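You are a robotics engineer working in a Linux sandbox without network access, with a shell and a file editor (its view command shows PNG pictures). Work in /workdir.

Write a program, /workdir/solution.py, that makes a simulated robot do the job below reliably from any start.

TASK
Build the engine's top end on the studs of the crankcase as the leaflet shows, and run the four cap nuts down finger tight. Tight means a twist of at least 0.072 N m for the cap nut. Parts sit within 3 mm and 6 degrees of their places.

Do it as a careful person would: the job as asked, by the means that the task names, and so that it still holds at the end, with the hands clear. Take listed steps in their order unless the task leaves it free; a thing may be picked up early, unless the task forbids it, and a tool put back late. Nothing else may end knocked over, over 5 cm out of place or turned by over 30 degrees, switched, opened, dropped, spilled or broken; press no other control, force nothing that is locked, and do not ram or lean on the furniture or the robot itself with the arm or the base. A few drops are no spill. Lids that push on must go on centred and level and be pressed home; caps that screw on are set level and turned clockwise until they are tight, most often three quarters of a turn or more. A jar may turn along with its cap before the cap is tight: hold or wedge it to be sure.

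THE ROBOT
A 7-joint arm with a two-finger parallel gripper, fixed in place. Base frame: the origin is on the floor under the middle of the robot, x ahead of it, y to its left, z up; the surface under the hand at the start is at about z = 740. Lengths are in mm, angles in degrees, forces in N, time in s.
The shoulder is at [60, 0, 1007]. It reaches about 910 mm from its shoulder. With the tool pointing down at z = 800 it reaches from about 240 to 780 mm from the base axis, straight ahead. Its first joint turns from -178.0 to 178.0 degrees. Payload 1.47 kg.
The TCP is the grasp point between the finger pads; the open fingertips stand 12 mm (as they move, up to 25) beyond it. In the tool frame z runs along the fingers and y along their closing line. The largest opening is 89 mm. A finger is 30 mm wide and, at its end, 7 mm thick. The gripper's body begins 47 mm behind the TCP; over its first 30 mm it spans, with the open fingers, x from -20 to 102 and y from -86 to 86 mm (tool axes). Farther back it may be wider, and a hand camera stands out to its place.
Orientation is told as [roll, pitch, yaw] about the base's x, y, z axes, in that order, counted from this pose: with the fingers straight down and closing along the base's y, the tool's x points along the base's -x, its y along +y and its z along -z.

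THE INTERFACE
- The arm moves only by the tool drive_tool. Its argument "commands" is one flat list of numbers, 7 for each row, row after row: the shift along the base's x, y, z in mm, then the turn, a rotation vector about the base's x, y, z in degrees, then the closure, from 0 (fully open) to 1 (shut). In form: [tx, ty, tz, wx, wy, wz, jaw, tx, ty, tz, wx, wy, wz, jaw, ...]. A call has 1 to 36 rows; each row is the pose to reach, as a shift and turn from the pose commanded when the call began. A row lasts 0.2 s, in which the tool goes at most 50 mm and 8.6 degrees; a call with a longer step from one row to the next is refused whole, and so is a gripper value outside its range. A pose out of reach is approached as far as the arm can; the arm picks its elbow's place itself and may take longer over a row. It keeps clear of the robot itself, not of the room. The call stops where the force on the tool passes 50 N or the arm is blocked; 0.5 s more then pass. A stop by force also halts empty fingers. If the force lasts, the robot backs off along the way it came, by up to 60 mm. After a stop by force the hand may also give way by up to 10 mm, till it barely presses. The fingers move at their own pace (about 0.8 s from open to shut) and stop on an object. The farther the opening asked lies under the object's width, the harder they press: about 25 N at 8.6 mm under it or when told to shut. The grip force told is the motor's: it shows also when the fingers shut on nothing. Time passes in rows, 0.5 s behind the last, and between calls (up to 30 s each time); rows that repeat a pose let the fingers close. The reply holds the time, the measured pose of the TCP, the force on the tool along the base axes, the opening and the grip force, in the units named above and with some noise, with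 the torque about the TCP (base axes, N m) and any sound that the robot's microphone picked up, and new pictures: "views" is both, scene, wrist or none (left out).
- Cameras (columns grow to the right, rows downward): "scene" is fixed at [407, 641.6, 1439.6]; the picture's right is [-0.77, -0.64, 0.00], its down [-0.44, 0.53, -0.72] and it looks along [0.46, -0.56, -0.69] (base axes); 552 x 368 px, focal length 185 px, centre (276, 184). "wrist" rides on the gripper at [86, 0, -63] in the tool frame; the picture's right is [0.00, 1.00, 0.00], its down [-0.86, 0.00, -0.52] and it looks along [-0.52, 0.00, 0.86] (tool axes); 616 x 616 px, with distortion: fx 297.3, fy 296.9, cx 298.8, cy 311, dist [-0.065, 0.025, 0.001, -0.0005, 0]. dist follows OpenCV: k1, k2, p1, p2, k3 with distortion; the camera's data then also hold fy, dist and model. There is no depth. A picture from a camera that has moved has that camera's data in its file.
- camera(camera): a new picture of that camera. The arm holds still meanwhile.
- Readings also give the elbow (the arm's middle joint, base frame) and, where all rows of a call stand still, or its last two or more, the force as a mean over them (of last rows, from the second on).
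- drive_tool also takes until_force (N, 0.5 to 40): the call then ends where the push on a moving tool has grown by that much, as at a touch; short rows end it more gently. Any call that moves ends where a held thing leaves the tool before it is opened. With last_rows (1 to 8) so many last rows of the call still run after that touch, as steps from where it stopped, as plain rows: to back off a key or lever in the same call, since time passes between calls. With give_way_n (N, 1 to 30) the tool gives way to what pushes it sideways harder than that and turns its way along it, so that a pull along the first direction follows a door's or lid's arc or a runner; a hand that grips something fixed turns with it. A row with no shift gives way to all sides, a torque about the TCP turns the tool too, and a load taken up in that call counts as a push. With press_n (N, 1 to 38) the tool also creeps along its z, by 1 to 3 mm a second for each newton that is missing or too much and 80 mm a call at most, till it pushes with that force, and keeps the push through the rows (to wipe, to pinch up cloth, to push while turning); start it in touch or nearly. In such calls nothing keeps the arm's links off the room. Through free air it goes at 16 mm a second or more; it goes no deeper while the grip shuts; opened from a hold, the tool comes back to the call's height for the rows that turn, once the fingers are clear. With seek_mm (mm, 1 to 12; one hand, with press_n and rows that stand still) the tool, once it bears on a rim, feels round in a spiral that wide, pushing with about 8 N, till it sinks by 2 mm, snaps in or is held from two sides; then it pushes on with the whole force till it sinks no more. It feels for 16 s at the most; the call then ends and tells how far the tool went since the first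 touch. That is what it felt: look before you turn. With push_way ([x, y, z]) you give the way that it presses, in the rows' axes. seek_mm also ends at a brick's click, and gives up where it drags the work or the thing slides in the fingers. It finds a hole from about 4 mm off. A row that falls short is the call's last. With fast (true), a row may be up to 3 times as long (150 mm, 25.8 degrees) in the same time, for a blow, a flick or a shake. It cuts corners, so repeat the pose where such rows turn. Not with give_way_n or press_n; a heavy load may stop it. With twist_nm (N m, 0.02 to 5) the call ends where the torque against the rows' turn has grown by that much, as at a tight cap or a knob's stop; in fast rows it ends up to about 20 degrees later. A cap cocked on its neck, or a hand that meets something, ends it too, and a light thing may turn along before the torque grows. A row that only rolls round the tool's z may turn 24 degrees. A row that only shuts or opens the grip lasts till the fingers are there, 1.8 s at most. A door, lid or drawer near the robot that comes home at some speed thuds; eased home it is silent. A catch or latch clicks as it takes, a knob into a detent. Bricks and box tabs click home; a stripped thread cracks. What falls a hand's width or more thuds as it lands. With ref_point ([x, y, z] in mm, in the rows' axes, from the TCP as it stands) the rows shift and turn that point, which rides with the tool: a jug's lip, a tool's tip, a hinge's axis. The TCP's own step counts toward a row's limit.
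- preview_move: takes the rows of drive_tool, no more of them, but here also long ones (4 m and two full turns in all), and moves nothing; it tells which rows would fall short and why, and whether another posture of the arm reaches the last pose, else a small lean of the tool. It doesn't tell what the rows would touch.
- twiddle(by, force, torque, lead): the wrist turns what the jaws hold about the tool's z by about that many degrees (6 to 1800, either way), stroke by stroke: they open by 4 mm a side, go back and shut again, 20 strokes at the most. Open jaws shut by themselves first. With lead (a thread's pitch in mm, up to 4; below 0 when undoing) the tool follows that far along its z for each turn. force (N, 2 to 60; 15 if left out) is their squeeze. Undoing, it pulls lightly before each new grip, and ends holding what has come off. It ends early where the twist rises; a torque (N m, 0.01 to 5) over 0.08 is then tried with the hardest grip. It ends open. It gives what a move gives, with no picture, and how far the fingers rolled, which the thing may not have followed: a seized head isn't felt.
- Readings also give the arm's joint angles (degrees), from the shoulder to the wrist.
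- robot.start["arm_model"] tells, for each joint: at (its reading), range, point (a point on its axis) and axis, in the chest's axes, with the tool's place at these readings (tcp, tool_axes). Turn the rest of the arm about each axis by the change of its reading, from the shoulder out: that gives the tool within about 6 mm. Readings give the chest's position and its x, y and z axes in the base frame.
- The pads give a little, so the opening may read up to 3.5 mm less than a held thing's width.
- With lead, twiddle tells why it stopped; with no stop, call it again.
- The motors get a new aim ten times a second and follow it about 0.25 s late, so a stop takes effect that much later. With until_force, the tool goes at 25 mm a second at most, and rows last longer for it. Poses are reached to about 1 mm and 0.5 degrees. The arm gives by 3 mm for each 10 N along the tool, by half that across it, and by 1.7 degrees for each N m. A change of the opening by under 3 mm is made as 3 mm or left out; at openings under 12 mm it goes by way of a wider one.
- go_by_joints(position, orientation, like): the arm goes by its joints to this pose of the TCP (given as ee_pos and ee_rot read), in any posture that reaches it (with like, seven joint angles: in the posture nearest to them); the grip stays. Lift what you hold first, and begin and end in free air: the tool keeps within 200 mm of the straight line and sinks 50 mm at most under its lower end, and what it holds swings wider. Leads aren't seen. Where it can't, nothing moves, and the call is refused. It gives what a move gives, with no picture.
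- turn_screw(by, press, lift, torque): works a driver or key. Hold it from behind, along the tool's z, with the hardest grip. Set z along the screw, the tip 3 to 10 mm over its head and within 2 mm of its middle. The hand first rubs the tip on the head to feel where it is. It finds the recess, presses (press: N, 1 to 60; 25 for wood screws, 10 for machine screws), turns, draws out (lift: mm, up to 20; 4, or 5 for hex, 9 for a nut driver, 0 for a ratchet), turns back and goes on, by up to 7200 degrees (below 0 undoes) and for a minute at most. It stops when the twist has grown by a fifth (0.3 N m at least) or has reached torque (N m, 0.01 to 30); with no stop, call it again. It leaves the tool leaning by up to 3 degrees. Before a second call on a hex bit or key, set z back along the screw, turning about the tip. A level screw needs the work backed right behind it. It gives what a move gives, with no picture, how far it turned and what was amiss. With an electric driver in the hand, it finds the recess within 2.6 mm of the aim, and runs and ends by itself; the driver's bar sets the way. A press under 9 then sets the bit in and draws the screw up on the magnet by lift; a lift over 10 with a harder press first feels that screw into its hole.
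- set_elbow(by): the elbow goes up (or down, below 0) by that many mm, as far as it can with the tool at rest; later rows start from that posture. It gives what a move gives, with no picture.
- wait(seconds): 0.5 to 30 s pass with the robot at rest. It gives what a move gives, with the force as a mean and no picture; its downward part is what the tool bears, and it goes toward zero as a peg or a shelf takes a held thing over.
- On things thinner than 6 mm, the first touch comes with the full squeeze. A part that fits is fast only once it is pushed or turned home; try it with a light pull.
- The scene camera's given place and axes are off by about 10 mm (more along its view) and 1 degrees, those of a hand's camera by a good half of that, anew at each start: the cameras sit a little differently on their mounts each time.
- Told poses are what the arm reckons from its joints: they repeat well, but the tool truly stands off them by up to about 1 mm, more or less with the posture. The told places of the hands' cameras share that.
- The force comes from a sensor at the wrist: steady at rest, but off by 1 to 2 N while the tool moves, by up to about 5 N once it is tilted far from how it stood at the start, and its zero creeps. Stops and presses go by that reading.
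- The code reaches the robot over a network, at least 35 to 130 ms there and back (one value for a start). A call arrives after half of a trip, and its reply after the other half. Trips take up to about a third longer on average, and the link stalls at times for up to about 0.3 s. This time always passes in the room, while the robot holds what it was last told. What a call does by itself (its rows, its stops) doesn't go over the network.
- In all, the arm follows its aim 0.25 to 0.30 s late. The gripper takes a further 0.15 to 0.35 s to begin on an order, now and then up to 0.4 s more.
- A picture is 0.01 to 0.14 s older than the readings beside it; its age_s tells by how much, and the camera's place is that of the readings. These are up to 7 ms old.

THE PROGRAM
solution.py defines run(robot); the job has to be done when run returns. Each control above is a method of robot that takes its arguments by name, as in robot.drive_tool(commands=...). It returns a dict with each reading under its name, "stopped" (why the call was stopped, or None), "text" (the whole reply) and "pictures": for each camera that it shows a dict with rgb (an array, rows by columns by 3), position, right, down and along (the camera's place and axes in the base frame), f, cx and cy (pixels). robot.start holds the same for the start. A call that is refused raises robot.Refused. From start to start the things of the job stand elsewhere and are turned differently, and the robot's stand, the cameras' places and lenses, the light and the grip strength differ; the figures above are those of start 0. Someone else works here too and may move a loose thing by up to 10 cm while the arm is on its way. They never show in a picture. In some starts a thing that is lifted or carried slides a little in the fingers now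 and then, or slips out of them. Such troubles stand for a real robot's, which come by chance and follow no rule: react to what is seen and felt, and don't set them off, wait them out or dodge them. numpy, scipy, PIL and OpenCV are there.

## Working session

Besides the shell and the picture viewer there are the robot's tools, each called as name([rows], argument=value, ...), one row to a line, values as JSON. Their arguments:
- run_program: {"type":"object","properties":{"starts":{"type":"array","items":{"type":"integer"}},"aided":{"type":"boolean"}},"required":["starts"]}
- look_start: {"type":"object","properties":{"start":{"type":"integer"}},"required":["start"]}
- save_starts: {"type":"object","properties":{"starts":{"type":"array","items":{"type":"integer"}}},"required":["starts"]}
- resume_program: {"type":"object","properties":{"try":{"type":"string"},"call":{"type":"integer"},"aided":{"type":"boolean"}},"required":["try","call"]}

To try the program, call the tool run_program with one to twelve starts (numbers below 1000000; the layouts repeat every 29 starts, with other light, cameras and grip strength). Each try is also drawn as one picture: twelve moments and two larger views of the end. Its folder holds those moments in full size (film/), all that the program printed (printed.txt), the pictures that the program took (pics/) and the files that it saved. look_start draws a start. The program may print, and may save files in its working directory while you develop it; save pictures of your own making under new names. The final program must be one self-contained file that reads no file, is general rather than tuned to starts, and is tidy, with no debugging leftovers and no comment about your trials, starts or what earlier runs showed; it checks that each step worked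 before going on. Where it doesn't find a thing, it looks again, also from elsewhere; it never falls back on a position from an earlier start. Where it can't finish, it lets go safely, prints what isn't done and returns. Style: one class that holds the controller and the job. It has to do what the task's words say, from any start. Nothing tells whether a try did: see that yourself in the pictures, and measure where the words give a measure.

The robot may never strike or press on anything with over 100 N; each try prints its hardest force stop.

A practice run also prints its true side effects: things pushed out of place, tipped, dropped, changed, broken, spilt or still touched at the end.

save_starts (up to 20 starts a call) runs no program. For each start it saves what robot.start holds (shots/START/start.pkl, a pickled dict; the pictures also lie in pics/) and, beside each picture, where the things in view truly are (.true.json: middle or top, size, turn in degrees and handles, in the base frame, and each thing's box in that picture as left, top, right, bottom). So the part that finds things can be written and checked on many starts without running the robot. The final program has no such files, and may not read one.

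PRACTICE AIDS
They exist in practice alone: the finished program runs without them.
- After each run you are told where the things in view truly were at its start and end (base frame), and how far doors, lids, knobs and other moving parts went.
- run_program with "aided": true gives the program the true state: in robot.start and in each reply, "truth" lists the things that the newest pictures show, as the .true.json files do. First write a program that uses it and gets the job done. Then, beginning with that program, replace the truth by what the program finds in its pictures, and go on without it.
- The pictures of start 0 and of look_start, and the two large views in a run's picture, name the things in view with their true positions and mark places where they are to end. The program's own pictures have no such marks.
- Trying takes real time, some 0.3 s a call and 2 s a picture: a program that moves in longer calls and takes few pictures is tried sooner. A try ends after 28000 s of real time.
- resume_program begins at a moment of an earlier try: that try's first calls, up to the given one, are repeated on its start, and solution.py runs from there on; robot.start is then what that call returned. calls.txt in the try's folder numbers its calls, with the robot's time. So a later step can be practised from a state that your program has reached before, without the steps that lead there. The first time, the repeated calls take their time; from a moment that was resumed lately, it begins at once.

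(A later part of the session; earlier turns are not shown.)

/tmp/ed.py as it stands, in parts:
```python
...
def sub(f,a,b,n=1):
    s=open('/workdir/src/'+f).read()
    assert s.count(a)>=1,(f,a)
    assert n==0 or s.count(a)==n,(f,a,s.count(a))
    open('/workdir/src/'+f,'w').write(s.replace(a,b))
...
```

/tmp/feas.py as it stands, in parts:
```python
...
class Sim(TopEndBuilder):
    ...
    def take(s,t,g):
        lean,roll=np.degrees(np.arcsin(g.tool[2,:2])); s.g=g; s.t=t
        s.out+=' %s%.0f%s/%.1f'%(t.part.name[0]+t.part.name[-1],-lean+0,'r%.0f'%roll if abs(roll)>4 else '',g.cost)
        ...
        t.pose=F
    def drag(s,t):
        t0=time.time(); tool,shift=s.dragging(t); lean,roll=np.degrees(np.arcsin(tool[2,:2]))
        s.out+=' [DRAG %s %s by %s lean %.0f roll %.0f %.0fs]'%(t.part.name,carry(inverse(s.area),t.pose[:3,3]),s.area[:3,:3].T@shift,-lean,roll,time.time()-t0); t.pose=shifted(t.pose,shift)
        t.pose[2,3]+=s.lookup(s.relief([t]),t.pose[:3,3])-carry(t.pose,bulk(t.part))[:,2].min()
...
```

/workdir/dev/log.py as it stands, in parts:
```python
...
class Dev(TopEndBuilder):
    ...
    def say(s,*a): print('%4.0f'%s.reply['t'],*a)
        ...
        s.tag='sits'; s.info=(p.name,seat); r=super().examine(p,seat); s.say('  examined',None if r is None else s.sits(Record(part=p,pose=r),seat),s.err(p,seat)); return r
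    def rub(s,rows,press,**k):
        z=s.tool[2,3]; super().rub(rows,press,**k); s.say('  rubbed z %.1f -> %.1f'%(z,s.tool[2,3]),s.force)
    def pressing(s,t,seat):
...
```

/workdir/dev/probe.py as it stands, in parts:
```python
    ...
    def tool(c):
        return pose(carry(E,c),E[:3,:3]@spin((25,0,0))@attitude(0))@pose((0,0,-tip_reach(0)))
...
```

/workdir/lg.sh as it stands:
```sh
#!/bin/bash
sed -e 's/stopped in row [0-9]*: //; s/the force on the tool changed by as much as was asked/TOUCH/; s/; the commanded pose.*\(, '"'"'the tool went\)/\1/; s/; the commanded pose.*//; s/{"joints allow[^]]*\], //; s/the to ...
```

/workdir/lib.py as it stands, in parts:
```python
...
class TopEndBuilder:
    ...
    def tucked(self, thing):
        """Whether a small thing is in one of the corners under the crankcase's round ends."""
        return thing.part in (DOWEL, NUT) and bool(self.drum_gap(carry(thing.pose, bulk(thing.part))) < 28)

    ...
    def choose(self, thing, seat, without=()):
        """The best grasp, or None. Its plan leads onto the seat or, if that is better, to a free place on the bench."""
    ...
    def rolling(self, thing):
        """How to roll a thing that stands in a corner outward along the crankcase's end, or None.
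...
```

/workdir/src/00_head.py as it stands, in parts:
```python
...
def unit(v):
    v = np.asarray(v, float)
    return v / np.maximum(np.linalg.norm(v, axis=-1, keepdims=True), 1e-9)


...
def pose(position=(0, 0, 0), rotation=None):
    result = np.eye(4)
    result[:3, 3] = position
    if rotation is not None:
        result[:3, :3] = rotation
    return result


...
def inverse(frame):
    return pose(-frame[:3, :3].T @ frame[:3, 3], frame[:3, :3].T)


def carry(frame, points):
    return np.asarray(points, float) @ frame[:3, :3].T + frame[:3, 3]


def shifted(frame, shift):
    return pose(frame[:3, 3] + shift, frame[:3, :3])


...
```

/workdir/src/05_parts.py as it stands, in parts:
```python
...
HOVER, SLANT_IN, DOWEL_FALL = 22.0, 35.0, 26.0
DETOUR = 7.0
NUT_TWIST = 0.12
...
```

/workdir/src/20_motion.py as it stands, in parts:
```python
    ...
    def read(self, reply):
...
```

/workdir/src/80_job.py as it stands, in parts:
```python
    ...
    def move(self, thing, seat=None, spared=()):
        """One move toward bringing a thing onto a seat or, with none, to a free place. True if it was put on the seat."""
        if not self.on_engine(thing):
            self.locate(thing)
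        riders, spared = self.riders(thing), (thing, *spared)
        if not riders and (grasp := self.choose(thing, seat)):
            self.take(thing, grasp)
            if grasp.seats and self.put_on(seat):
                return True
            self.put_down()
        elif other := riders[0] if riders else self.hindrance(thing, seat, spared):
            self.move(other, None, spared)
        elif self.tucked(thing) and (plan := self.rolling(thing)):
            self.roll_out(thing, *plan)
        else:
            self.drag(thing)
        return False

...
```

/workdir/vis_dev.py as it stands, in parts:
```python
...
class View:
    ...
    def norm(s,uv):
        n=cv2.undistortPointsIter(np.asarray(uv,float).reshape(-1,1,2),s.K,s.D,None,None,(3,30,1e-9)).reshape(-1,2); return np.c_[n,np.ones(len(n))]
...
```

```bash
cd /workdir && cat > /tmp/e1.py <<'EOF'
import sys; sys.path.insert(0,'/tmp')
from ed import *
sub('80_job.py','''        if not riders and (grasp := self.choose(thing, seat)):
            self.take(thing, grasp)''','''        grasp = None if riders else self.choose(thing, seat)
        if self.tucked(thing) and not (grasp and grasp.cost < AWKWARD) and (plan := self.rolling(thing)):
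            self.roll_out(thing, *plan)
        elif grasp:
            self.take(thing, grasp)''')
sub('80_job.py','''        elif self.tucked(thing) and (plan := self.rolling(thing)):
            self.roll_out(thing, *plan)
        else:''','''        else:''')
sub('05_parts.py','DETOUR = 7.0','DETOUR, AWKWARD = 7.0, 25.0')
s=open('/workdir/dev/log.py').read()
s=s.replace('''    def rub(s,rows,press,**k):
        z=s.tool[2,3]; super().rub(rows,press,**k); s.say('  rubbed z %.1f -> %.1f'%(z,s.tool[2,3]),s.force)''','''    def rub(s,rows,press,*a,**k):
        p=carry(inverse(s.engine),s.tool[:3,3]); super().rub(rows,press,*a,**k); s.say('  rubbed',p,'->',carry(inverse(s.engine),s.tool[:3,3]),s.force)
    def roll_out(s,t,T,pinch,stroke):
        s.say('  ROLL',carry(inverse(s.engine),t.pose[:3,3]),carry(inverse(s.engine),T[:3,3]),np.linalg.norm(stroke).round(1)); super().roll_out(t,T,pinch,stroke)
    def shake_down(s,t,seat):
        s.say('  SHAKE'); super().shake_down(t,seat)''')
open('/workdir/dev/log.py','w').write(s)
s=open('/tmp/feas.py').read()
s=s.replace("    def drag(s,t):","    def roll_out(s,t,T,pinch,stroke):\n        s.out+=' [ROLL]'; t.pose=shifted(t.pose,pinch-3*unit(pinch)+stroke/2)\n    def drag(s,t):")
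open('/tmp/feas.py','w').write(s)
EOF
python3 /tmp/e1.py && ./mk.sh log.py && . ./par.sh && time par /tmp/feas.py | cut -c1-330
```

```text
 0 r465| ct30/9.7P0 || dl0/6.0 dl0/5.9 bt35/3.5 bl0/3.7 dl0/1.1 dl0/1.1 ft35/3.4 hd0/0.6 ct-0/1.6 ct-0/1.8 cr0/0.6 ct0/0.0 ct0/0.0 ct0/7.4P0 ct0/0.0 ct12/8.0P0 ct0/0.0 54s 
 1 r493| ct4/23.0P0 dl12/12.7P0 || dl30/4.3 dl-40/4.2 bt35/3.6 bl0/3.5 dl0/0.7 dl0/1.1 ft-45/3.4 hd0/0.4 ct0/0.6 ct-0/1.8 cr10/1.8 ct0/0.0 ct0/0.0 ct0/10.4P0 ct0/0.0 ct0/16.2P120 ct15/17.8P20 ct0/0.2 66s 
 2 r524| || dl36/4.2 dl36/5.6 bt35/3.5 bl0/3.7 dl0/0.7 dl0/1.1 ft-0/8.5 hd-0/0.6 ct0/0.5 ct-45/9.7 cr-0/0.6 ct0/0.0 ct0/8.2P0 ct0/0.0 ct12/8.4P0 ct0/0.0 ct-24/10.2P0 ct0/0.0 36s 
 3 r493| || dl30/4.2 dl30/4.4 ct0/7.0P0 bt35/3.5 bl0/3.7 dl0/0.7 dl12/2.0 ct0/7.0P0 ct0/7.0P0 ft-0/8.4 hd0/0.5 ct0/1.8 ct-0/1.9 cr0/0.5 ct0/0.1 ct0/0.1 ct0/0.1 ct12/8.0P0 ct0/0.1 41s 
 4 r473| || dl0/5.9 dl0/6.0 ct15/12.1P bt39/4.0 bl-1/3.7 dl0/0.7 dl0/1.1 ft-44/3.5 hd-0/0.5 ct0/1.0 ct-0/2.0 cr-0/0.5 ct12/8.8P0 ct0/0.1 ct15/14.5P20 ct0/0.0 ct25/14.6P10 ct0/0.1 ct0/15.2P20 ct0/0.0 65s 
 5 r580| || dl-40/4.4 dl-40/4.4 ct-0/9.0P bt-45/4.0 bl0/3.8 dl0/0.7 dl12/4.4 ct-24/9.0P0 ft39/22.3 hd0/0.7 ct0/0.6 ct-45/9.8 cr0/0.7 ct0/0.2 ct0/0.1 ct-24/9.0P0 ct0/0.2 ct15/12.2P20 ct0/0.1 55s 
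 6 r546| || dl24/4.8 dl30/4.8 bt35/3.7 bl0/3.4 dl0/0.8 dl0/1.1 ft39/3.1 hd0/1.1 ct9/6.0 ct0/1.7 cr15/8.3 ct0/0.0 ct-12/8.0P0 ct0/0.0 ct12/8.0P0 ct0/0.0 ct-15/13.8P20 ct0/0.0 59s 
 7 r432| || dl36/4.2 dl-40/4.2 bt35/3.6 bl-0/3.7 dl0/0.7 dl12/1.7 ct0/7.0P0 ft35/3.4 hd0/0.5 ct0/1.1 ct-0/1.8 cr0/0.9 ct0/0.1 ct12/8.0P0 ct0/0.1 ct12/8.0P0 ct0/0.1 ct0/10.4P0 ct0/0.0 51s 
 8 r472| || dl0/5.9 dl0/6.0 bt35/3.6 bl0/3.6 dl0/0.7 dl0/0.7 ct0/7.0P0 ft-44/3.5 hd-0/0.5 ct-0r6/1.1 ct0/1.9 cr0/0.5 ct0/0.2 ct12/8.0P0 ct0/0.1 ct0/12.3P30 ct0/0.0 ct0/12.3P30 ct0/0.2 53s 
10 r487| || dl30/4.2 dl30/4.6 bt-45/7.0 bl0/3.6 dl0/0.7 dl0/0.7 ft0/8.6 hd0/0.4 ct0/3.6 ct0/7.0P0 ct0/1.9 cr0/0.4 ct0/0.1 ct0/0.5 ct0/9.0P0 ct0/0.1 ct12/13.2P0 ct0/0.1 44s 
12 r565| || dl0/6.0 dl-40/4.1 bt35/3.7 bl0/3.4 dl0/1.1 dl-40/4.5 ft-45/3.3 hd-0/0.3 ct0r-7/3.4 ct0/1.7 cr28/17.0P cr0/0.3 ct0/1.2 ct12/8.0P0 ct0/0.0 ct0/8.2P0 ct0/0.1 ct35/20.4P10 ct0/0.0 46s 
14 r580| || dl-40/4.3 dl-40/4.8 bt-45/4.0 bl1/3.8 dl0/0.7 dl0/1.2 ft39/22.3 hd-0/0.7 ct0/0.6 ct-45/9.8 cr0/0.7 ct0/0.4 ct0/8.2P0 ct0/0.1 ct-55/13.6P10 ct0/0.1 ct0/13.6P30 ct0/0.1 38s 
16 r473| || dl30/4.2 dl-40/4.2 bt35/3.5 bl0/3.6 dl0/1.1 dl12/1.9 ft-45/3.4 hd-0/0.5 ct-15/5.5 ct-0/1.9 cr-0/0.5 ct0/0.0 ct0/0.2 ct0/0.0 ct-55r-6/27.8P20 ct0/0.0 32s 
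17 r596| || dl0/6.0 dl-40/4.1 ct0/7.0P0 bt35/3.7 bl-1/3.5 dl0/1.1 dl36/4.4 ft-45/3.3 hd0r8/3.5 ct0/1.0 ct0/7.0P0 ct0/1.8 cr20r14/9.7 ct0/0.0 ct0/0.0 ct0/7.8P0 ct0/0.1 ct0/13.8P30 ct0/0.0 53s 
18 r604| [ROLL] [ROLL] dl8r-10/18.0P0 || dl0/6.0 dl-40/4.4 bt35/3.7 bl-10/5.1 dl0/0.7 dl0/1.8 ct0/7.0P0 ft-45/3.3 hd-20/3.2 ct-30/7.2 ct-0/1.7 cr-20r8/6.4 ct0/0.0 ct0/0.0 ct0/0.0 ct0/2.6 67s 
19 r589| || dl0/6.0 dl0/5.9 bt-45/4.1 bl0/3.7 dl0/0.7 dl-24/2.9 ft-0/8.4 hd-0/0.6 ct16/6.9 ct-46/9.7 cr0/0.6 ct0/0.0 ct0/1.3 ct12/8.0P0 ct0/0.1 ct-24/9.0P0 ct0/0.1 49s 
real	7m6.953s
user	13m17.076s
sys	0m1.861s
```

```bash
cd /workdir && rm -rf /tmp/src_ctx9 && cp -r src /tmp/src_ctx9 && df -h /workdir | tail -1 && du -sh runs
```

```text
/dev/vda        252G  5.7G   76G   7% /
4.0G	runs
```

run_program(starts=[105,102,88,106,98,87,89,90,91,92,95], aided=true)

```text
start 105: the program ran to its end; ended at 2466 s after 1021 calls; force stops 0; side effects: none; picture: runs/042_start105/film.png
truly, at the start (base frame, mm): new cylinder barrel middle [771.0, -242.0, 778.0], turned -47.0 degrees; new cylinder head middle [840.0, -68.0, 766.0], turned -2.0 degrees; finned cam cover middle [767.0, 188.0, 752.0], turned -27.0 degrees; base gasket middle [360.0, 151.0, 753.0], turned -46.0 degrees; fire ring gasket middle [440.0, 229.0, 753.0], turned -46.0 degrees; cover gasket middle [521.0, 307.0, 753.0], turned -46.0 degrees; hollow dowel middle [555.0, -103.0, 748.0], turned -179.0 degrees; hollow dowel middle [506.0, -43.0, 748.0], turned -100.0 degrees; hollow dowel middle [720.0, -172.0, 748.0], turned -128.0 degrees; new camshaft middle [654.0, -37.0, 755.0], turned -48.0 degrees; cap nut middle [545.0, 197.0, 748.0], turned 130.0 degrees; cap nut middle [437.0,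 162.0, 748.0], turned -77.0 degrees; cap nut middle [418.0, 274.0, 762.0], turned 168.0 degrees; cap nut middle [665.0, -155.0, 748.0], turned -118.0 degrees; dowel block middle [546.0, -9.0, 749.0], turned -45.0 degrees
truly, at the end (base frame, mm): new cylinder barrel middle [652.0, 98.0, 867.0], turned -45.0 degrees; new cylinder head middle [652.0, 98.0, 933.0], turned -44.0 degrees; finned cam cover middle [649.0, 101.0, 972.0], turned -45.0 degrees; cap nut middle [658.0, 53.0, 993.0], turned -13.0 degrees; cap nut middle [657.0, 131.0, 993.0], turned -86.0 degrees; cap nut middle [697.0, 91.0, 993.0], turned -112.0 degrees; cap nut middle [619.0, 93.0, 993.0], turned -140.0 degrees; dowel block middle [546.0, -9.0, 749.0], turned -45.0 degrees; gasket rest middle [439.0, 228.0, 746.0], turned -46.0 degrees
truly, parts that move: brown mailer left inner wall turns from 90 (shut) to 0 (open) degrees: 0 at the start, 0 to 0 on the way, 0 at the end; brown mailer left wall top turns from 90 (shut) to 0 (open) degrees: 0 at the start, 0 to 0 on the way, 0 at the end; brown mailer left outer wall turns from 90 (shut) to 0 (open) degrees: -0 at the start, -0 to -0 on the way, -0 at the end; brown mailer left front ear turns from 90 (shut) to 0 (open) degrees: -0 at the start, -0 to -0 on the way, -0 at the end; brown mailer left back ear turns from 90 (shut) to 0 (open) degrees: 0 at the start, 0 to 0 on the way, 0 at the end

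start 102: the program ran to its end; ended at 2576 s after 1045 calls; force stops 0; side effects: none; picture: runs/042_start102/film.png
truly, at the start (base frame, mm): new cylinder barrel middle [469.0, 74.0, 778.0], turned -47.0 degrees; new cylinder head middle [587.0, 171.0, 766.0], turned -68.0 degrees; finned cam cover middle [702.0, 276.0, 752.0], turned 123.0 degrees; base gasket middle [180.0, 466.0, 753.0], turned -46.0 degrees; fire ring gasket middle [260.0, 544.0, 753.0], turned -46.0 degrees; cover gasket middle [340.0, 623.0, 753.0], turned -46.0 degrees; hollow dowel middle [514.0, 519.0, 748.0], turned -35.0 degrees; hollow dowel middle [438.0, 222.0, 748.0], turned -110.0 degrees; hollow dowel middle [254.0, 388.0, 748.0], turned -173.0 degrees; new camshaft middle [363.0, 188.0, 767.0], turned -47.0 degrees; cap nut middle [310.0, 412.0, 748.0], turned 123.0 degrees; cap nut middle [502.0, 240.0, 748.0], turned -74.0 degrees; cap nut middle [354.0, 594.0, 748.0], turned 78.0 degrees; cap nut middle [222.0, 473.0, 762.0], turned 99.0 degrees
truly, at the end (base frame, mm): new cylinder barrel middle [405.0, 345.0, 867.0], turned -45.0 degrees; new cylinder head middle [404.0, 345.0, 933.0], turned -45.0 degrees; finned cam cover middle [402.0, 349.0, 972.0], turned -45.0 degrees; cover gasket middle [402.0, 349.0, 959.0], turned -44.0 degrees; cap nut middle [371.0, 340.0, 993.0], turned -142.0 degrees; cap nut middle [411.0, 301.0, 993.0], turned 28.0 degrees; cap nut middle [409.0, 378.0, 993.0], turned 38.0 degrees; cap nut middle [449.0, 339.0, 993.0], turned -82.0 degrees; dowel block middle [286.0, 236.0, 749.0], turned -50.0 degrees; gasket rest middle [260.0, 544.0, 746.0], turned -46.0 degrees; top end leaflet middle [790.0, 429.0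, 873.0], turned -42.0 degrees
truly, parts that move: brown mailer left inner wall turns from 90 (shut) to 0 (open) degrees: 0 at the start, 0 to 0 on the way, 0 at the end; brown mailer left wall top turns from 90 (shut) to 0 (open) degrees: 0 at the start, 0 to 0 on the way, 0 at the end; brown mailer left outer wall turns from 90 (shut) to 0 (open) degrees: -0 at the start, -0 to -0 on the way, -0 at the end; brown mailer left front ear turns from 90 (shut) to 0 (open) degrees: -0 at the start, -0 to -0 on the way, -0 at the end; brown mailer left back ear turns from 90 (shut) to 0 (open) degrees: 0 at the start, 0 to 0 on the way, 0 at the end; brown mailer left lid wing turns from 90 (shut) to 0 (open) degrees: 0 at the start, 0 to 0 on the way, 0 at the end

start 88: the program ran to its end; ended at 2376 s after 976 calls; force stops 0; side effects: none; picture: runs/042_start88/film.png
truly, at the start (base frame, mm): new cylinder barrel middle [359.0, -423.0, 778.0], turned -6.0 degrees; new cylinder head middle [636.0, -393.0, 766.0], turned -122.0 degrees; finned cam cover middle [668.0, -108.0, 752.0], turned 49.0 degrees; base gasket middle [389.0, 115.0, 753.0], turned -91.0 degrees; fire ring gasket middle [501.0, 114.0, 753.0], turned -91.0 degrees; cover gasket middle [613.0, 112.0, 753.0], turned -91.0 degrees; hollow dowel middle [677.0, -7.0, 748.0], turned -45.0 degrees; hollow dowel middle [451.0, -105.0, 748.0], turned -145.0 degrees; hollow dowel middle [498.0, -400.0, 748.0], turned -20.0 degrees; hollow dowel middle [559.0, -299.0, 748.0], turned 106.0 degrees; new camshaft middle [475.0, -462.0, 755.0], turned -130.0 degrees; cap nut middle [479.0, -214.0, 756.0], turned 78.0 degrees; cap nut middle [606.0, 136.0, 748.0], turned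 -157.0 degrees; cap nut middle [624.0, -269.0, 748.0], turned 177.0 degrees; cap nut middle [391.0, 192.0, 748.0], turned -8.0 degrees; dowel block middle [380.0, -143.0, 749.0], turned -90.0 degrees
truly, at the end (base frame, mm): new cylinder barrel middle [530.0, -142.0, 867.0], turned -90.0 degrees; new cylinder head middle [530.0, -142.0, 933.0], turned -90.0 degrees; finned cam cover middle [531.0, -138.0, 972.0], turned -90.0 degrees; cap nut middle [557.0, -178.0, 993.0], turned -81.0 degrees; cap nut middle [503.0, -178.0, 993.0], turned 3.0 degrees; cap nut middle [503.0, -122.0, 993.0], turned -34.0 degrees; cap nut middle [557.0, -122.0, 993.0], turned 93.0 degrees; dowel block middle [380.0, -143.0, 749.0], turned -90.0 degrees; gasket rest middle [501.0, 113.0, 746.0], turned -91.0 degrees; top end leaflet middle [861.0, -309.0, 873.0], turned -90.0 degrees
truly, parts that move: brown mailer left inner wall turns from 90 (shut) to 0 (open) degrees: 0 at the start, 0 to 0 on the way, 0 at the end; brown mailer left wall top turns from 90 (shut) to 0 (open) degrees: 0 at the start, 0 to 0 on the way, 0 at the end; brown mailer left outer wall turns from 90 (shut) to 0 (open) degrees: -0 at the start, -0 to -0 on the way, -0 at the end; brown mailer left front ear turns from 90 (shut) to 0 (open) degrees: -0 at the start, -0 to -0 on the way, -0 at the end

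start 106: the program ran to its end; ended at 741 s after 349 calls; force stops 0; side effects: none; picture: runs/042_start106/film.png
truly, at the start (base frame, mm): new cylinder barrel middle [361.0, 260.0, 778.0], turned 29.0 degrees; new cylinder head middle [461.0, 373.0, 766.0], turned -48.0 degrees; finned cam cover middle [511.0, 513.0, 752.0], turned -42.0 degrees; base gasket middle [-14.0, 639.0, 753.0], turned -50.0 degrees; fire ring gasket middle [72.0, 711.0, 753.0], turned -50.0 degrees; cover gasket middle [158.0, 783.0, 753.0], turned -50.0 degrees; hollow dowel middle [407.0, 481.0, 748.0], turned 58.0 degrees; hollow dowel middle [387.0, 458.0, 748.0], turned 84.0 degrees; hollow dowel middle [348.0, 396.0, 748.0], turned -159.0 degrees; new camshaft middle [341.0, 662.0, 755.0], turned -25.0 degrees; cap nut middle [221.0, 302.0, 748.0], turned -60.0 degrees; cap nut middle [140.0, 631.0, 748.0], turned -134.0 degrees; cap nut middle [248.0, 740.0, 748.0], turned 40.0 degrees; cap nut middle [-34.0, 546.0, 748.0], turned 34.0 degrees; dowel block middle [158.0, 450.0, 749.0], turned -45.0 degrees; gasket rest middle [72.0, 711.0, 746.0], turned -50.0 degrees
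truly, at the end (base frame, mm): new cylinder barrel middle [263.0, 557.0, 867.0], turned -46.0 degrees; new cylinder head middle [461.0, 373.0, 766.0], turned -48.0 degrees; finned cam cover middle [511.0, 513.0, 752.0], turned -42.0 degrees; fire ring gasket middle [72.0, 711.0, 753.0], turned -50.0 degrees; cover gasket middle [158.0, 783.0, 753.0], turned -50.0 degrees; hollow dowel middle [453.0, 702.0, 748.0], turned 117.0 degrees; new camshaft middle [341.0, 662.0, 755.0], turned -25.0 degrees; cap nut middle [248.0, 740.0, 748.0], turned 40.0 degrees; top end leaflet middle [688.0, 574.0, 873.0], turned -46.0 degrees; dowel block middle [158.0, 450.0, 749.0], turned -45.0 degrees; chain link box middle [636.0, 318.0, 748.0], turned -51.0 degrees; piston ring box middle [569.0, 251.0, 748.0], turned -41.0 degrees; gasket rest middle [72.0, 711.0, 746.0], turned -50.0 degrees; spark plug box middle [488.0, 170.0, 750.0], turned 39.0 degrees
truly, parts that move: brown mailer left inner wall turns from 90 (shut) to 0 (open) degrees: 0 at the start, 0 to 0 on the way, 0 at the end; brown mailer left wall top turns from 90 (shut) to 0 (open) degrees: 0 at the start, 0 to 0 on the way, 0 at the end; brown mailer left outer wall turns from 90 (shut) to 0 (open) degrees: -0 at the start, -0 to -0 on the way, -0 at the end; brown mailer left lid wing turns from 90 (shut) to 0 (open) degrees: 0 at the start, 0 to 0 on the way, 0 at the end; brown mailer tuck flap turns from 90 (shut) to 0 (open) degrees: -0 at the start, -0 to -0 on the way, -0 at the end; brown mailer left back ear turns from 90 (shut) to 0 (open) degrees: 0 at the start, 0 to 0 on the way, 0 at the end; brown mailer left front ear turns from 90 (shut) to 0 (open) degrees: -0 at the start, -0 to -0 on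 the way, -0 at the end

start 98: the program ran to its end; ended at 3194 s after 1367 calls; force stops 0; side effects: top nut3 on the floor; picture: runs/042_start98/film.png
truly, at the start (base frame, mm): new cylinder barrel middle [43.0, -480.0, 778.0], turned -139.0 degrees; new cylinder head middle [212.0, -445.0, 766.0], turned -16.0 degrees; finned cam cover middle [322.0, -563.0, 752.0], turned -39.0 degrees; base gasket middle [399.0, -56.0, 753.0], turned -131.0 degrees; fire ring gasket middle [484.0, -128.0, 753.0], turned -131.0 degrees; cover gasket middle [569.0, -201.0, 753.0], turned -131.0 degrees; hollow dowel middle [515.0, -467.0, 748.0], turned -127.0 degrees; hollow dowel middle [398.0, -465.0, 748.0], turned -154.0 degrees; hollow dowel middle [549.0, -416.0, 748.0], turned 78.0 degrees; hollow dowel middle [442.0, -427.0, 748.0], turned 131.0 degrees; new camshaft middle [486.0, -271.0, 755.0], turned -141.0 degrees; cap nut middle [399.0, -47.0, 748.0], turned -100.0 degrees; cap nut middle [555.0, -181.0, 762.0], turned 134.0 degrees; cap nut middle [244.0, -303.0, 748.0], turned -138.0 degrees; cap nut middle [511.0, -92.0, 762.0], turned 95.0 degrees
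truly, at the end (base frame, mm): new cylinder barrel middle [345.0, -335.0, 867.0], turned -135.0 degrees; new cylinder head middle [345.0, -334.0, 933.0], turned -135.0 degrees; finned cam cover middle [349.0, -330.0, 972.0], turned -135.0 degrees; cap nut middle [340.0, -301.0, 993.0], turned -102.0 degrees; cap nut middle [339.0, -378.0, 993.0], turned -102.0 degrees; cap nut middle [300.0, -340.0, 993.0], turned 9.0 degrees; spark plug box middle [-43.0, -559.0, 750.0], turned -51.0 degrees; piston ring box middle [39.0, -640.0, 748.0], turned -131.0 degrees; dowel block middle [238.0, -228.0, 749.0], turned -135.0 degrees; brown mailer left inner wall middle [-89.0, -658.0, 741.0], turned to 0.0 degrees (shut 90.0, open 0.0); chain link box middle [106.0, -707.0, 748.0], turned -141.0 degrees; brown mailer left wall top middle [-113.0, -682.0, 741.0], turned to 0.0 degrees (shut 90.0, open 0.0)
truly, parts that move: brown mailer left inner wall turns from 90 (shut) to 0 (open) degrees: 0 at the start, 0 to 0 on the way, 0 at the end; brown mailer left wall top turns from 90 (shut) to 0 (open) degrees: 0 at the start, 0 to 0 on the way, 0 at the end; brown mailer left outer wall turns from 90 (shut) to 0 (open) degrees: -0 at the start, -0 to -0 on the way, -0 at the end; brown mailer left front ear turns from 90 (shut) to 0 (open) degrees: -0 at the start, -0 to -0 on the way, -0 at the end; brown mailer left back ear turns from 90 (shut) to 0 (open) degrees: 0 at the start, 0 to 0 on the way, 0 at the end; brown mailer left lid wing turns from 90 (shut) to 0 (open) degrees: 0 at the start, 0 to 0 on the way, 0 at the end; brown mailer front wall turns from 90 (shut) to 0 (open) degrees: 0 at the start, 0 to 0 on the way, 0 at the end

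start 87: the program ran to its end; ended at 2184 s after 909 calls; force stops 0; side effects: none; picture: runs/042_start87/film.png
truly, at the start (base frame, mm): new cylinder barrel middle [326.0, -33.0, 778.0], turned -77.0 degrees; new cylinder head middle [500.0, -31.0, 766.0], turned -102.0 degrees; finned cam cover middle [627.0, -59.0, 752.0], turned -102.0 degrees; base gasket middle [302.0, 451.0, 753.0], turned -91.0 degrees; fire ring gasket middle [414.0, 450.0, 753.0], turned -91.0 degrees; cover gasket middle [526.0, 448.0, 753.0], turned -91.0 degrees; hollow dowel middle [591.0, 335.0, 748.0], turned -40.0 degrees; hollow dowel middle [613.0, 268.0, 748.0], turned 28.0 degrees; hollow dowel middle [267.0, 281.0, 748.0], turned 21.0 degrees; new camshaft middle [493.0, 78.0, 755.0], turned -14.0 degrees; cap nut middle [609.0, 471.0, 748.0], turned 132.0 degrees; cap nut middle [470.0, 316.0, 748.0], turned -78.0 degrees; cap nut middle [591.0, 211.0, 748.0], turned 117.0 degrees; dowel block middle [330.0, 207.0, 749.0], turned -90.0 degrees
truly, at the end (base frame, mm): new cylinder barrel middle [480.0, 208.0, 867.0], turned -89.0 degrees; new cylinder head middle [480.0, 209.0, 933.0], turned -90.0 degrees; finned cam cover middle [481.0, 213.0, 972.0], turned -90.0 degrees; cover gasket middle [481.0, 213.0, 959.0], turned -90.0 degrees; cap nut middle [453.0, 172.0, 993.0], turned 6.0 degrees; cap nut middle [507.0, 172.0, 993.0], turned -20.0 degrees; cap nut middle [507.0, 228.0, 993.0], turned -3.0 degrees; cap nut middle [453.0, 228.0, 993.0], turned 161.0 degrees; dowel block middle [330.0, 207.0, 749.0], turned -90.0 degrees; gasket rest middle [414.0, 449.0, 746.0], turned -91.0 degrees
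truly, parts that move: brown mailer left inner wall turns from 90 (shut) to 0 (open) degrees: 0 at the start, 0 to 0 on the way, 0 at the end

start 89: the program ran to its end; ended at 3518 s after 1499 calls; force stops 0; side effects: none; picture: runs/042_start89/film.png
truly, at the start (base frame, mm): new cylinder barrel middle [289.0, 184.0, 778.0], turned 27.0 degrees; new cylinder head middle [427.0, 292.0, 766.0], turned 31.0 degrees; finned cam cover middle [456.0, 451.0, 752.0], turned -33.0 degrees; base gasket middle [-4.0, 555.0, 753.0], turned -41.0 degrees; fire ring gasket middle [70.0, 640.0, 753.0], turned -41.0 degrees; cover gasket middle [143.0, 724.0, 753.0], turned -41.0 degrees; hollow dowel middle [365.0, 614.0, 748.0], turned -75.0 degrees; hollow dowel middle [233.0, 381.0, 748.0], turned -118.0 degrees; hollow dowel middle [321.0, 586.0, 748.0], turned -18.0 degrees; hollow dowel middle [397.0, 504.0, 748.0], turned -58.0 degrees; new camshaft middle [354.0, 385.0, 755.0], turned -142.0 degrees; cap nut middle [119.0, 795.0, 748.0], turned -162.0 degrees; cap nut middle [153.0, 542.0, 748.0], turned -63.0 degrees; cap nut middle [-68.0, 600.0, 748.0], turned -170.0 degrees
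truly, at the end (base frame, mm): new cylinder barrel middle [262.0, 487.0, 867.0], turned -45.0 degrees; new cylinder head middle [262.0, 487.0, 933.0], turned -45.0 degrees; finned cam cover middle [260.0, 490.0, 972.0], turned -45.0 degrees; cap nut middle [269.0, 442.0, 993.0], turned 7.0 degrees; cap nut middle [230.0, 482.0, 993.0], turned 26.0 degrees; cap nut middle [308.0, 480.0, 993.0], turned -137.0 degrees; cap nut middle [268.0, 520.0, 993.0], turned 97.0 degrees; dowel block middle [157.0, 379.0, 749.0], turned -45.0 degrees; gasket rest middle [70.0, 639.0, 746.0], turned -41.0 degrees
truly, parts that move: brown mailer left inner wall turns from 90 (shut) to 0 (open) degrees: 0 at the start, 0 to 0 on the way, 0 at the end; brown mailer left wall top turns from 90 (shut) to 0 (open) degrees: 0 at the start, 0 to 0 on the way, 0 at the end; brown mailer left outer wall turns from 90 (shut) to 0 (open) degrees: -0 at the start, -0 to -0 on the way, -0 at the end; brown mailer left front ear turns from 90 (shut) to 0 (open) degrees: -0 at the start, -0 to -0 on the way, -0 at the end; brown mailer left back ear turns from 90 (shut) to 0 (open) degrees: 0 at the start, 0 to 0 on the way, 0 at the end; brown mailer left lid wing turns from 90 (shut) to 0 (open) degrees: 0 at the start, 0 to 0 on the way, 0 at the end

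start 90: the program ran to its end; ended at 1220 s after 651 calls; force stops 0; side effects: none; picture: runs/042_start90/film.png
truly, at the start (base frame, mm): new cylinder barrel middle [399.0, -169.0, 778.0], turned 101.0 degrees; new cylinder head middle [519.0, -29.0, 766.0], turned -82.0 degrees; finned cam cover middle [647.0, -49.0, 752.0], turned -102.0 degrees; base gasket middle [405.0, 401.0, 753.0], turned -91.0 degrees; fire ring gasket middle [517.0, 398.0, 753.0], turned -91.0 degrees; cover gasket middle [629.0, 395.0, 753.0], turned -91.0 degrees; hollow dowel middle [642.0, 134.0, 748.0], turned -136.0 degrees; hollow dowel middle [630.0, 210.0, 748.0], turned 135.0 degrees; hollow dowel middle [334.0, -66.0, 748.0], turned -60.0 degrees; hollow dowel middle [640.0, 94.0, 748.0], turned 68.0 degrees; new camshaft middle [568.0, -169.0, 755.0], turned 41.0 degrees; cap nut middle [537.0, 344.0, 761.0], turned -6.0 degrees; cap nut middle [525.0, 412.0, 762.0], turned 142.0 degrees; cap nut middle [378.0, 429.0, 762.0], turned -91.0 degrees; cap nut middle [534.0, 297.0, 748.0], turned 131.0 degrees; dowel block middle [380.0, 157.0, 749.0], turned -90.0 degrees
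truly, at the end (base frame, mm): new cylinder barrel middle [530.0, 158.0, 940.0], turned -90.0 degrees; new cylinder head middle [519.0, -29.0, 766.0], turned -82.0 degrees; finned cam cover middle [647.0, -49.0, 752.0], turned -102.0 degrees; base gasket middle [538.0, 170.0, 878.0], turned -79.0 degrees; fire ring gasket middle [517.0, 398.0, 753.0], turned -91.0 degrees; cover gasket middle [629.0, 395.0, 753.0], turned -91.0 degrees; hollow dowel middle [642.0, 134.0, 748.0], turned -136.0 degrees; hollow dowel middle [557.0, 122.0, 840.0], turned 123.0 degrees; hollow dowel middle [640.0, 94.0, 748.0], turned 68.0 degrees; new camshaft middle [568.0, -169.0, 755.0], turned 41.0 degrees; cap nut middle [537.0, 344.0, 761.0], turned -6.0 degrees; cap nut middle [525.0, 412.0, 762.0], turned 142.0 degrees; cap nut middle [336.0, 455.0, 748.0], turned 88.0 degrees; cap nut middle [534.0, 297.0, 748.0], turned 131.0 degrees; dowel block middle [380.0, 157.0, 749.0], turned -90.0 degrees; gasket rest middle [517.0, 397.0, 746.0], turned -91.0 degrees
truly, parts that move: brown mailer left inner wall turns from 90 (shut) to 0 (open) degrees: 0 at the start, 0 to 0 on the way, 0 at the end; brown mailer left wall top turns from 90 (shut) to 0 (open) degrees: 0 at the start, 0 to 0 on the way, 0 at the end; brown mailer left front ear turns from 90 (shut) to 0 (open) degrees: -0 at the start, -0 to -0 on the way, -0 at the end

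start 91: the program ran to its end; ended at 2482 s after 1068 calls; force stops 0; side effects: none; picture: runs/042_start91/film.png
truly, at the start (base frame, mm): new cylinder barrel middle [376.0, -223.0, 778.0], turned -88.0 degrees; new cylinder head middle [523.0, -256.0, 766.0], turned -176.0 degrees; finned cam cover middle [667.0, -215.0, 752.0], turned -110.0 degrees; base gasket middle [375.0, 316.0, 753.0], turned -100.0 degrees; fire ring gasket middle [494.0, 307.0, 753.0], turned -94.0 degrees; cover gasket middle [605.0, 300.0, 753.0], turned -94.0 degrees; hollow dowel middle [582.0, 201.0, 748.0], turned 82.0 degrees; hollow dowel middle [439.0, 180.0, 748.0], turned -167.0 degrees; hollow dowel middle [686.0, 50.0, 748.0], turned -70.0 degrees; new camshaft middle [441.0, 248.0, 755.0], turned -51.0 degrees; cap nut middle [609.0, 288.0, 746.0], turned -178.0 degrees; cap nut middle [391.0, 394.0, 746.0], turned 123.0 degrees; cap nut middle [315.0, -31.0, 748.0], turned 33.0 degrees; cap nut middle [437.0, 145.0, 746.0], turned -44.0 degrees; gasket rest middle [493.0, 307.0, 746.0], turned -94.0 degrees
truly, at the end (base frame, mm): new cylinder barrel middle [531.0, 58.0, 867.0], turned -90.0 degrees; new cylinder head middle [531.0, 58.0, 933.0], turned -90.0 degrees; finned cam cover middle [531.0, 63.0, 972.0], turned -90.0 degrees; cap nut middle [503.0, 78.0, 993.0], turned 10.0 degrees; cap nut middle [557.0, 78.0, 993.0], turned -128.0 degrees; cap nut middle [557.0, 22.0, 993.0], turned 173.0 degrees; dowel block middle [369.0, -4.0, 749.0], turned -89.0 degrees; top end leaflet middle [855.0, -38.0, 873.0], turned -90.0 degrees; gasket rest middle [492.0, 307.0, 746.0], turned -94.0 degrees
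truly, parts that move: brown mailer left inner wall turns from 90 (shut) to 0 (open) degrees: 0 at the start, 0 to 0 on the way, 0 at the end; brown mailer left wall top turns from 90 (shut) to 0 (open) degrees: 0 at the start, 0 to 0 on the way, 0 at the end; brown mailer left outer wall turns from 90 (shut) to 0 (open) degrees: -0 at the start, -0 to -0 on the way, -0 at the end; brown mailer left front ear turns from 90 (shut) to 0 (open) degrees: -0 at the start, -0 to -0 on the way, -0 at the end; brown mailer left back ear turns from 90 (shut) to 0 (open) degrees: 0 at the start, 0 to 0 on the way, 0 at the end; brown mailer left lid wing turns from 90 (shut) to 0 (open) degrees: 0 at the start, 0 to 0 on the way, 0 at the end

start 92: the program ran to its end; ended at 2816 s after 1119 calls; force stops 0; side effects: none; picture: runs/042_start92/film.png
truly, at the start (base frame, mm): new cylinder barrel middle [328.0, 78.0, 778.0], turned 14.0 degrees; new cylinder head middle [471.0, 150.0, 766.0], turned 1.0 degrees; finned cam cover middle [602.0, 165.0, 752.0], turned 97.0 degrees; base gasket middle [329.0, 654.0, 753.0], turned -93.0 degrees; fire ring gasket middle [441.0, 647.0, 753.0], turned -93.0 degrees; cover gasket middle [553.0, 641.0, 753.0], turned -93.0 degrees; hollow dowel middle [537.0, 528.0, 748.0], turned -170.0 degrees; hollow dowel middle [259.0, 448.0, 748.0], turned -104.0 degrees; new camshaft middle [323.0, 621.0, 760.0], turned -103.0 degrees; cap nut middle [418.0, 691.0, 762.0], turned 151.0 degrees; cap nut middle [338.0, 444.0, 760.0], turned -50.0 degrees; cap nut middle [629.0, 505.0, 748.0], turned -34.0 degrees; cap nut middle [454.0, 549.0, 747.0], turned -6.0 degrees
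truly, at the end (base frame, mm): new cylinder barrel middle [480.0, 408.0, 867.0], turned -90.0 degrees; new cylinder head middle [480.0, 408.0, 933.0], turned -90.0 degrees; finned cam cover middle [479.0, 413.0, 972.0], turned -90.0 degrees; cover gasket middle [481.0, 411.0, 959.0], turned -90.0 degrees; cap nut middle [507.0, 372.0, 993.0], turned -35.0 degrees; cap nut middle [453.0, 428.0, 993.0], turned -35.0 degrees; cap nut middle [453.0, 372.0, 993.0], turned 103.0 degrees; cap nut middle [507.0, 428.0, 993.0], turned 81.0 degrees; dowel block middle [336.0, 394.0, 749.0], turned -86.0 degrees; gasket rest middle [441.0, 647.0, 746.0], turned -93.0 degrees; top end leaflet middle [804.0, 231.0, 873.0], turned -88.0 degrees
truly, parts that move: brown mailer left inner wall turns from 90 (shut) to 0 (open) degrees: 0 at the start, 0 to 0 on the way, 0 at the end; brown mailer left wall top turns from 90 (shut) to 0 (open) degrees: 0 at the start, 0 to 0 on the way, 0 at the end; brown mailer left outer wall turns from 90 (shut) to 0 (open) degrees: -0 at the start, -0 to -0 on the way, -0 at the end; brown mailer left lid wing turns from 90 (shut) to 0 (open) degrees: 0 at the start, 0 to 0 on the way, 0 at the end

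start 95: the program ran to its end; ended at 2309 s after 969 calls; force stops 0; side effects: none; picture: runs/042_start95/film.png
truly, at the start (base frame, mm): new cylinder barrel middle [403.0, -239.0, 778.0], turned 5.0 degrees; new cylinder head middle [519.0, -117.0, 766.0], turned -171.0 degrees; finned cam cover middle [623.0, -265.0, 752.0], turned 82.0 degrees; base gasket middle [377.0, 306.0, 753.0], turned -89.0 degrees; fire ring gasket middle [489.0, 309.0, 753.0], turned -89.0 degrees; cover gasket middle [601.0, 311.0, 753.0], turned -89.0 degrees; hollow dowel middle [685.0, 93.0, 748.0], turned 121.0 degrees; hollow dowel middle [657.0, -82.0, 748.0], turned -104.0 degrees; hollow dowel middle [692.0, -48.0, 748.0], turned -45.0 degrees; hollow dowel middle [509.0, 193.0, 748.0], turned -124.0 degrees; new camshaft middle [333.0, 93.0, 761.0], turned 38.0 degrees; cap nut middle [436.0, -59.0, 746.0], turned -177.0 degrees; cap nut middle [650.0, 239.0, 746.0], turned -74.0 degrees; cap nut middle [487.0, 356.0, 762.0], turned 104.0 degrees; cap nut middle [573.0, 179.0, 748.0], turned -168.0 degrees; dowel block middle [378.0, 32.0, 749.0], turned -96.0 degrees
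truly, at the end (base frame, mm): new cylinder barrel middle [530.0, 58.0, 867.0], turned -90.0 degrees; new cylinder head middle [531.0, 58.0, 933.0], turned -90.0 degrees; finned cam cover middle [531.0, 63.0, 972.0], turned -90.0 degrees; cap nut middle [503.0, 22.0, 993.0], turned -98.0 degrees; cap nut middle [557.0, 78.0, 993.0], turned -23.0 degrees; cap nut middle [557.0, 22.0, 993.0], turned -93.0 degrees; cap nut middle [503.0, 78.0, 993.0], turned -92.0 degrees; dowel block middle [378.0, 32.0, 749.0], turned -96.0 degrees; gasket rest middle [489.0, 308.0, 746.0], turned -89.0 degrees; top end leaflet middle [842.0, -96.0, 873.0], turned -96.0 degrees
truly, parts that move: brown mailer left inner wall turns from 90 (shut) to 0 (open) degrees: 0 at the start, 0 to 0 on the way, 0 at the end; brown mailer left wall top turns from 90 (shut) to 0 (open) degrees: 0 at the start, 0 to 0 on the way, 0 at the end; brown mailer left outer wall turns from 90 (shut) to 0 (open) degrees: -0 at the start, -0 to -0 on the way, -0 at the end; brown mailer left front ear turns from 90 (shut) to 0 (open) degrees: -0 at the start, -0 to -0 on the way, -0 at the end; brown mailer left lid wing turns from 90 (shut) to 0 (open) degrees: 0 at the start, 0 to 0 on the way, 0 at the end; brown mailer left back ear turns from 90 (shut) to 0 (open) degrees: 0 at the start, 0 to 0 on the way, 0 at the end
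```

```bash
cd /workdir; for s in 105 102 88 106 98 87 89 90 91 92 95; do echo "## $s: $(grep -c 'trying again' runs/042_start$s/log.txt) retries; $(tail -2 runs/042_start$s/log.txt | tr '\n' ' ' | cut -c1-200)"; grep 'trying again' runs/042_start$s/log.txt | sort | uniq -c | cut -c1-110; done
```

```text
## 105: 6 retries; The top end is built and its four cap nuts are tight. real 2758 cpu 179 MB 451 
      1 the cap nut has been moved; trying again
      5 there is no clear way for the arm; trying again
## 102: 4 retries; The top end is built and its four cap nuts are tight. real 2752 cpu 201 MB 358 
      1 no dowel is in sight; trying again
      1 the cap nut has been moved; trying again
      1 the cover gasket can't be got at; trying again
      1 the dowel can't be got at; trying again
## 88: 0 retries; The top end is built and its four cap nuts are tight. real 2695 cpu 164 MB 303 
## 106: 14 retries; Stopped: there is no clear way for the arm. Not fitted: dowel, fire ring gasket, head, camshaft, cover gasket, cover, cap nut, cap nut, cap nut, cap nut. real 868 cpu 120 MB 358 
      1 something is in the fingers' way to the dowel; trying again
      1 the arm was stopped on its way: stopped in row 2: the arm was blocked (hand on something outside); the
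      1 the dowel is not where it was seen; trying again
     11 there is no clear way for the arm; trying again
## 98: 23 retries; Stopped: no cap nut is in sight. Not fitted: cap nut. real 3081 cpu 280 MB 398 
      7 no cap nut is in sight; trying again
      2 the arm was stopped on its way: stopped in row 1: the arm was blocked (arm near the robot's body); the
      1 the arm was stopped on its way: stopped in row 2: the arm was blocked (arm near the robot's body); the
      1 the arm was stopped on its way: stopped in row 3: the arm was blocked (arm near the robot's body); the
      1 the cap nut has been moved; trying again
      2 the cap nut has left the fingers; trying again
      1 the cap nut is not where it was seen; trying again
      2 the dowel has been moved; trying again
      2 the fingers did not get the cap nut; trying again
      4 there is no clear way for the arm; trying again
## 87: 0 retries; The top end is built and its four cap nuts are tight. real 2517 cpu 126 MB 302 
## 89: 16 retries; The top end is built and its four cap nuts are tight. real 3735 cpu 264 MB 350 
      5 the arm fell short of its way; trying again
      2 the base gasket has stuck over its seat; trying again
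      2 the cap nut has been moved; trying again
      3 the cap nut has left the fingers; trying again
      1 the fingers did not get the cap nut; trying again
      1 the fingertips do not find the top of the cap nut; trying again
      1 the fire ring gasket has stuck over its seat; trying again
      1 the head has left the fingers; trying again
## 90: 16 retries; Stopped: the part does not come to sit. Not fitted: barrel, dowel, dowel, fire ring gasket, head, camshaft, cover gasket, cover, cap nut, cap nut, cap nut, cap nut. real 1243 cpu 138 MB 348 
     14 the barrel has stuck over its seat; trying again
      1 the base gasket has left the fingers; trying again
      1 the cap nut has been moved; trying again
## 91: 1 retries; The top end is built and its four cap nuts are tight. real 2697 cpu 180 MB 303 
      1 the cap nut has been moved; trying again
## 92: 5 retries; The top end is built and its four cap nuts are tight. real 2987 cpu 216 MB 381 
      1 the camshaft is not where it was seen; trying again
      1 the crankcase's deck is not made out; trying again
      1 the dowel has been moved; trying again
      2 the fire ring gasket has stuck over its seat; trying again
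## 95: 0 retries; The top end is built and its four cap nuts are tight. real 2558 cpu 144 MB 303 
```

```bash
cd /workdir && ./lg.sh runs/042_start106/log.txt | cut -c1-140 | tail -70
```

```text
 138   locate dowel [164, -63, 0] r489 moved 0.7 e [0.3 0.6 0.4] tilt 0/1
 138   take dowel lean -0 roll 0 open 23 cost 6.0 seat 
 152   confirm 0.89 [-0.4 -0.5 -0.3] e [0.3 0.6 0.4] tilt 0/1
 162   held w10.0
 168   inspect [0. 0. 0.] [0. 0. 0.] e [0.4 0.2 1.2] tilt 1/0
 178   lowered to -0.3 [-0.5  0.  -0.3]
 194   fitted 0.93 [ 0.  0. -1.] tilt 0.0
 194   examined True e [0.5 0.4 0. ] tilt 1/0
 194 == dowel #81 real 372
 206   locate dowel [151, 40, 0] r593 moved 0.5 e [0.3 0.2 0.1] tilt 0/1
 206   take dowel lean -0 roll 0 open 23 cost 5.9 seat 
 219   confirm 0.86 [ 0.  -0.  -0.2] e [0.3 0.2 0.1] tilt 0/1
 229   held w10.0
 234   inspect [0. 0. 0.] [0. 0. 0.] e [-0.4  0.7 -0.4] tilt 1/0
 247   lowered to +0.1 [-0.4  0.  -0.2]
 262   fitted 0.83 [0. 0. 0.] tilt 0.0
 262   examined True e [ 0.7 -0.   0. ] tilt 4/0
 262 == base gasket #122 real 442
 273   locate base gasket [-255, -126, 13] r633 moved 0.5 e [-0.3 -0.2  0.1] tilt 0/0 yaw -0.1
 273   take base gasket lean -45 roll 0 open 84 cost 4.1 seat 
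 289   confirm 0.94 [ 0.1 -0.1  0. ] e [-0.3 -0.2  0.1] tilt 0/0 yaw -0.1
 301   held w74.0
 307   inspect [0. 0. 0.] [0. 0. 0.] e [-0.  -0.   0.3] tilt 2/0 yaw -0.0
 322   lowered to +1.5 [-1.3 -1.8  2.8]
 340   fitted 0.62 [ 0.7 -0.   0.3] tilt 0.4
 340   examined True e [ 0.6 -0.2  0.5] tilt 0/0 yaw 0.0
 340 == barrel #167 real 513
 350   locate barrel [267, -147, 76] r406 moved 0.2 e [ 0.4 -0.5 -0.4] tilt 0/0 yaw -0.5
 350   take barrel lean -0 roll 0 open 37 cost 3.7 seat 
 369   held w25.6
 376   inspect [0.  0.6 0.3] [ 0.5  0.1 -0.4] e [-0.3  0.3 -0.9] tilt 1/0 yaw -0.5
 392   lowered to -0.5 [-0.5 -0.4 -7.2]
 407   fitted 0.92 [ 0.6 -0.1  0.3] tilt 0.6
 407   examined True e [ 0.3 -0.2  0. ] tilt 0/0 yaw -1.0
 407 == dowel #206 real 566
 421   locate dowel [152, 9, 0] r563 moved 0.3 e [ 0.1  0.4 -0. ] tilt 0/1
 421   take dowel lean -0 roll 0 open 23 cost 0.7 seat 
 439   confirm 0.75 [-0.6  0.3 -0.2] e [ 0.1  0.4 -0. ] tilt 0/1
 449   held w10.0
 457   inspect [0. 0. 0.] [0. 0. 0.] e [ 1.1 -0.3 -0.1] tilt 1/0
 467   lowered to -0.7 [-0.4 -0.2  0.3]
 481   fitted 0.78 [ 0.  0. -1.] tilt 0.0
 481   examined True e [ 1.2 -0.3  0. ] tilt 0/0
 481 == dowel #246 real 629
the dowel is not where it was seen; trying again
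 585 stock bk0.96 rk0.81 hd0.90 cr0.92 ft0.91 ct0.95 ct0.62 ct0.90 ct0.91 ct0.89 ct0.87 dl0.60
 622   locate dowel [37, 235, 0] r805 moved 0.6 e [0.3 0.  0. ] tilt 0/1
 622   take dowel lean -24 roll 0 open 23 cost 3.0 seat 
 640   confirm 0.76 [-0.   0.1 -0.1] e [0.3 0.  0. ] tilt 0/1
      #312 drive z780.3 F[-0.4, -0.3, 0.0] w22.8 the arm was blocked
something is in the fingers' way to the dowel; trying again
      #313 drive z783.8 F[-0.4, -0.2, -0.2] w22.8 the arm was blocked
      #314 drive z787.2 F[-0.2, -0.6, 0.0] w22.8 the arm was blocked (hand on something outside)
the arm was stopped on its way: the arm was blocked (hand on something outside)
 708 stock bk0.99 rk0.81 hd0.99 cr0.89 ft0.91 ct0.94 ct0.63 ct0.92 ct0.90 ct0.87 ct0.86 dl0.62
 738   locate dowel [37, 235, 0] r805 moved 0.6 e [ 0.3 -0.1 -0. ] tilt 0/0
 738   take dowel lean 30 roll 0 open 23 cost 3.3 seat 
there is no clear way for the arm; trying again
there is no clear way for the arm; trying again
there is no clear way for the arm; trying again
there is no clear way for the arm; trying again
there is no clear way for the arm; trying again
there is no clear way for the arm; trying again
there is no clear way for the arm; trying again
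there is no clear way for the arm; trying again
there is no clear way for the arm; trying again
there is no clear way for the arm; trying again
there is no clear way for the arm; trying again
Stopped: there is no clear way for the arm. Not fitted: dowel, fire ring gasket, head, camshaft, cover gasket, cover, cap nut, cap nut, cap 
real 868 cpu 120 MB 358
```

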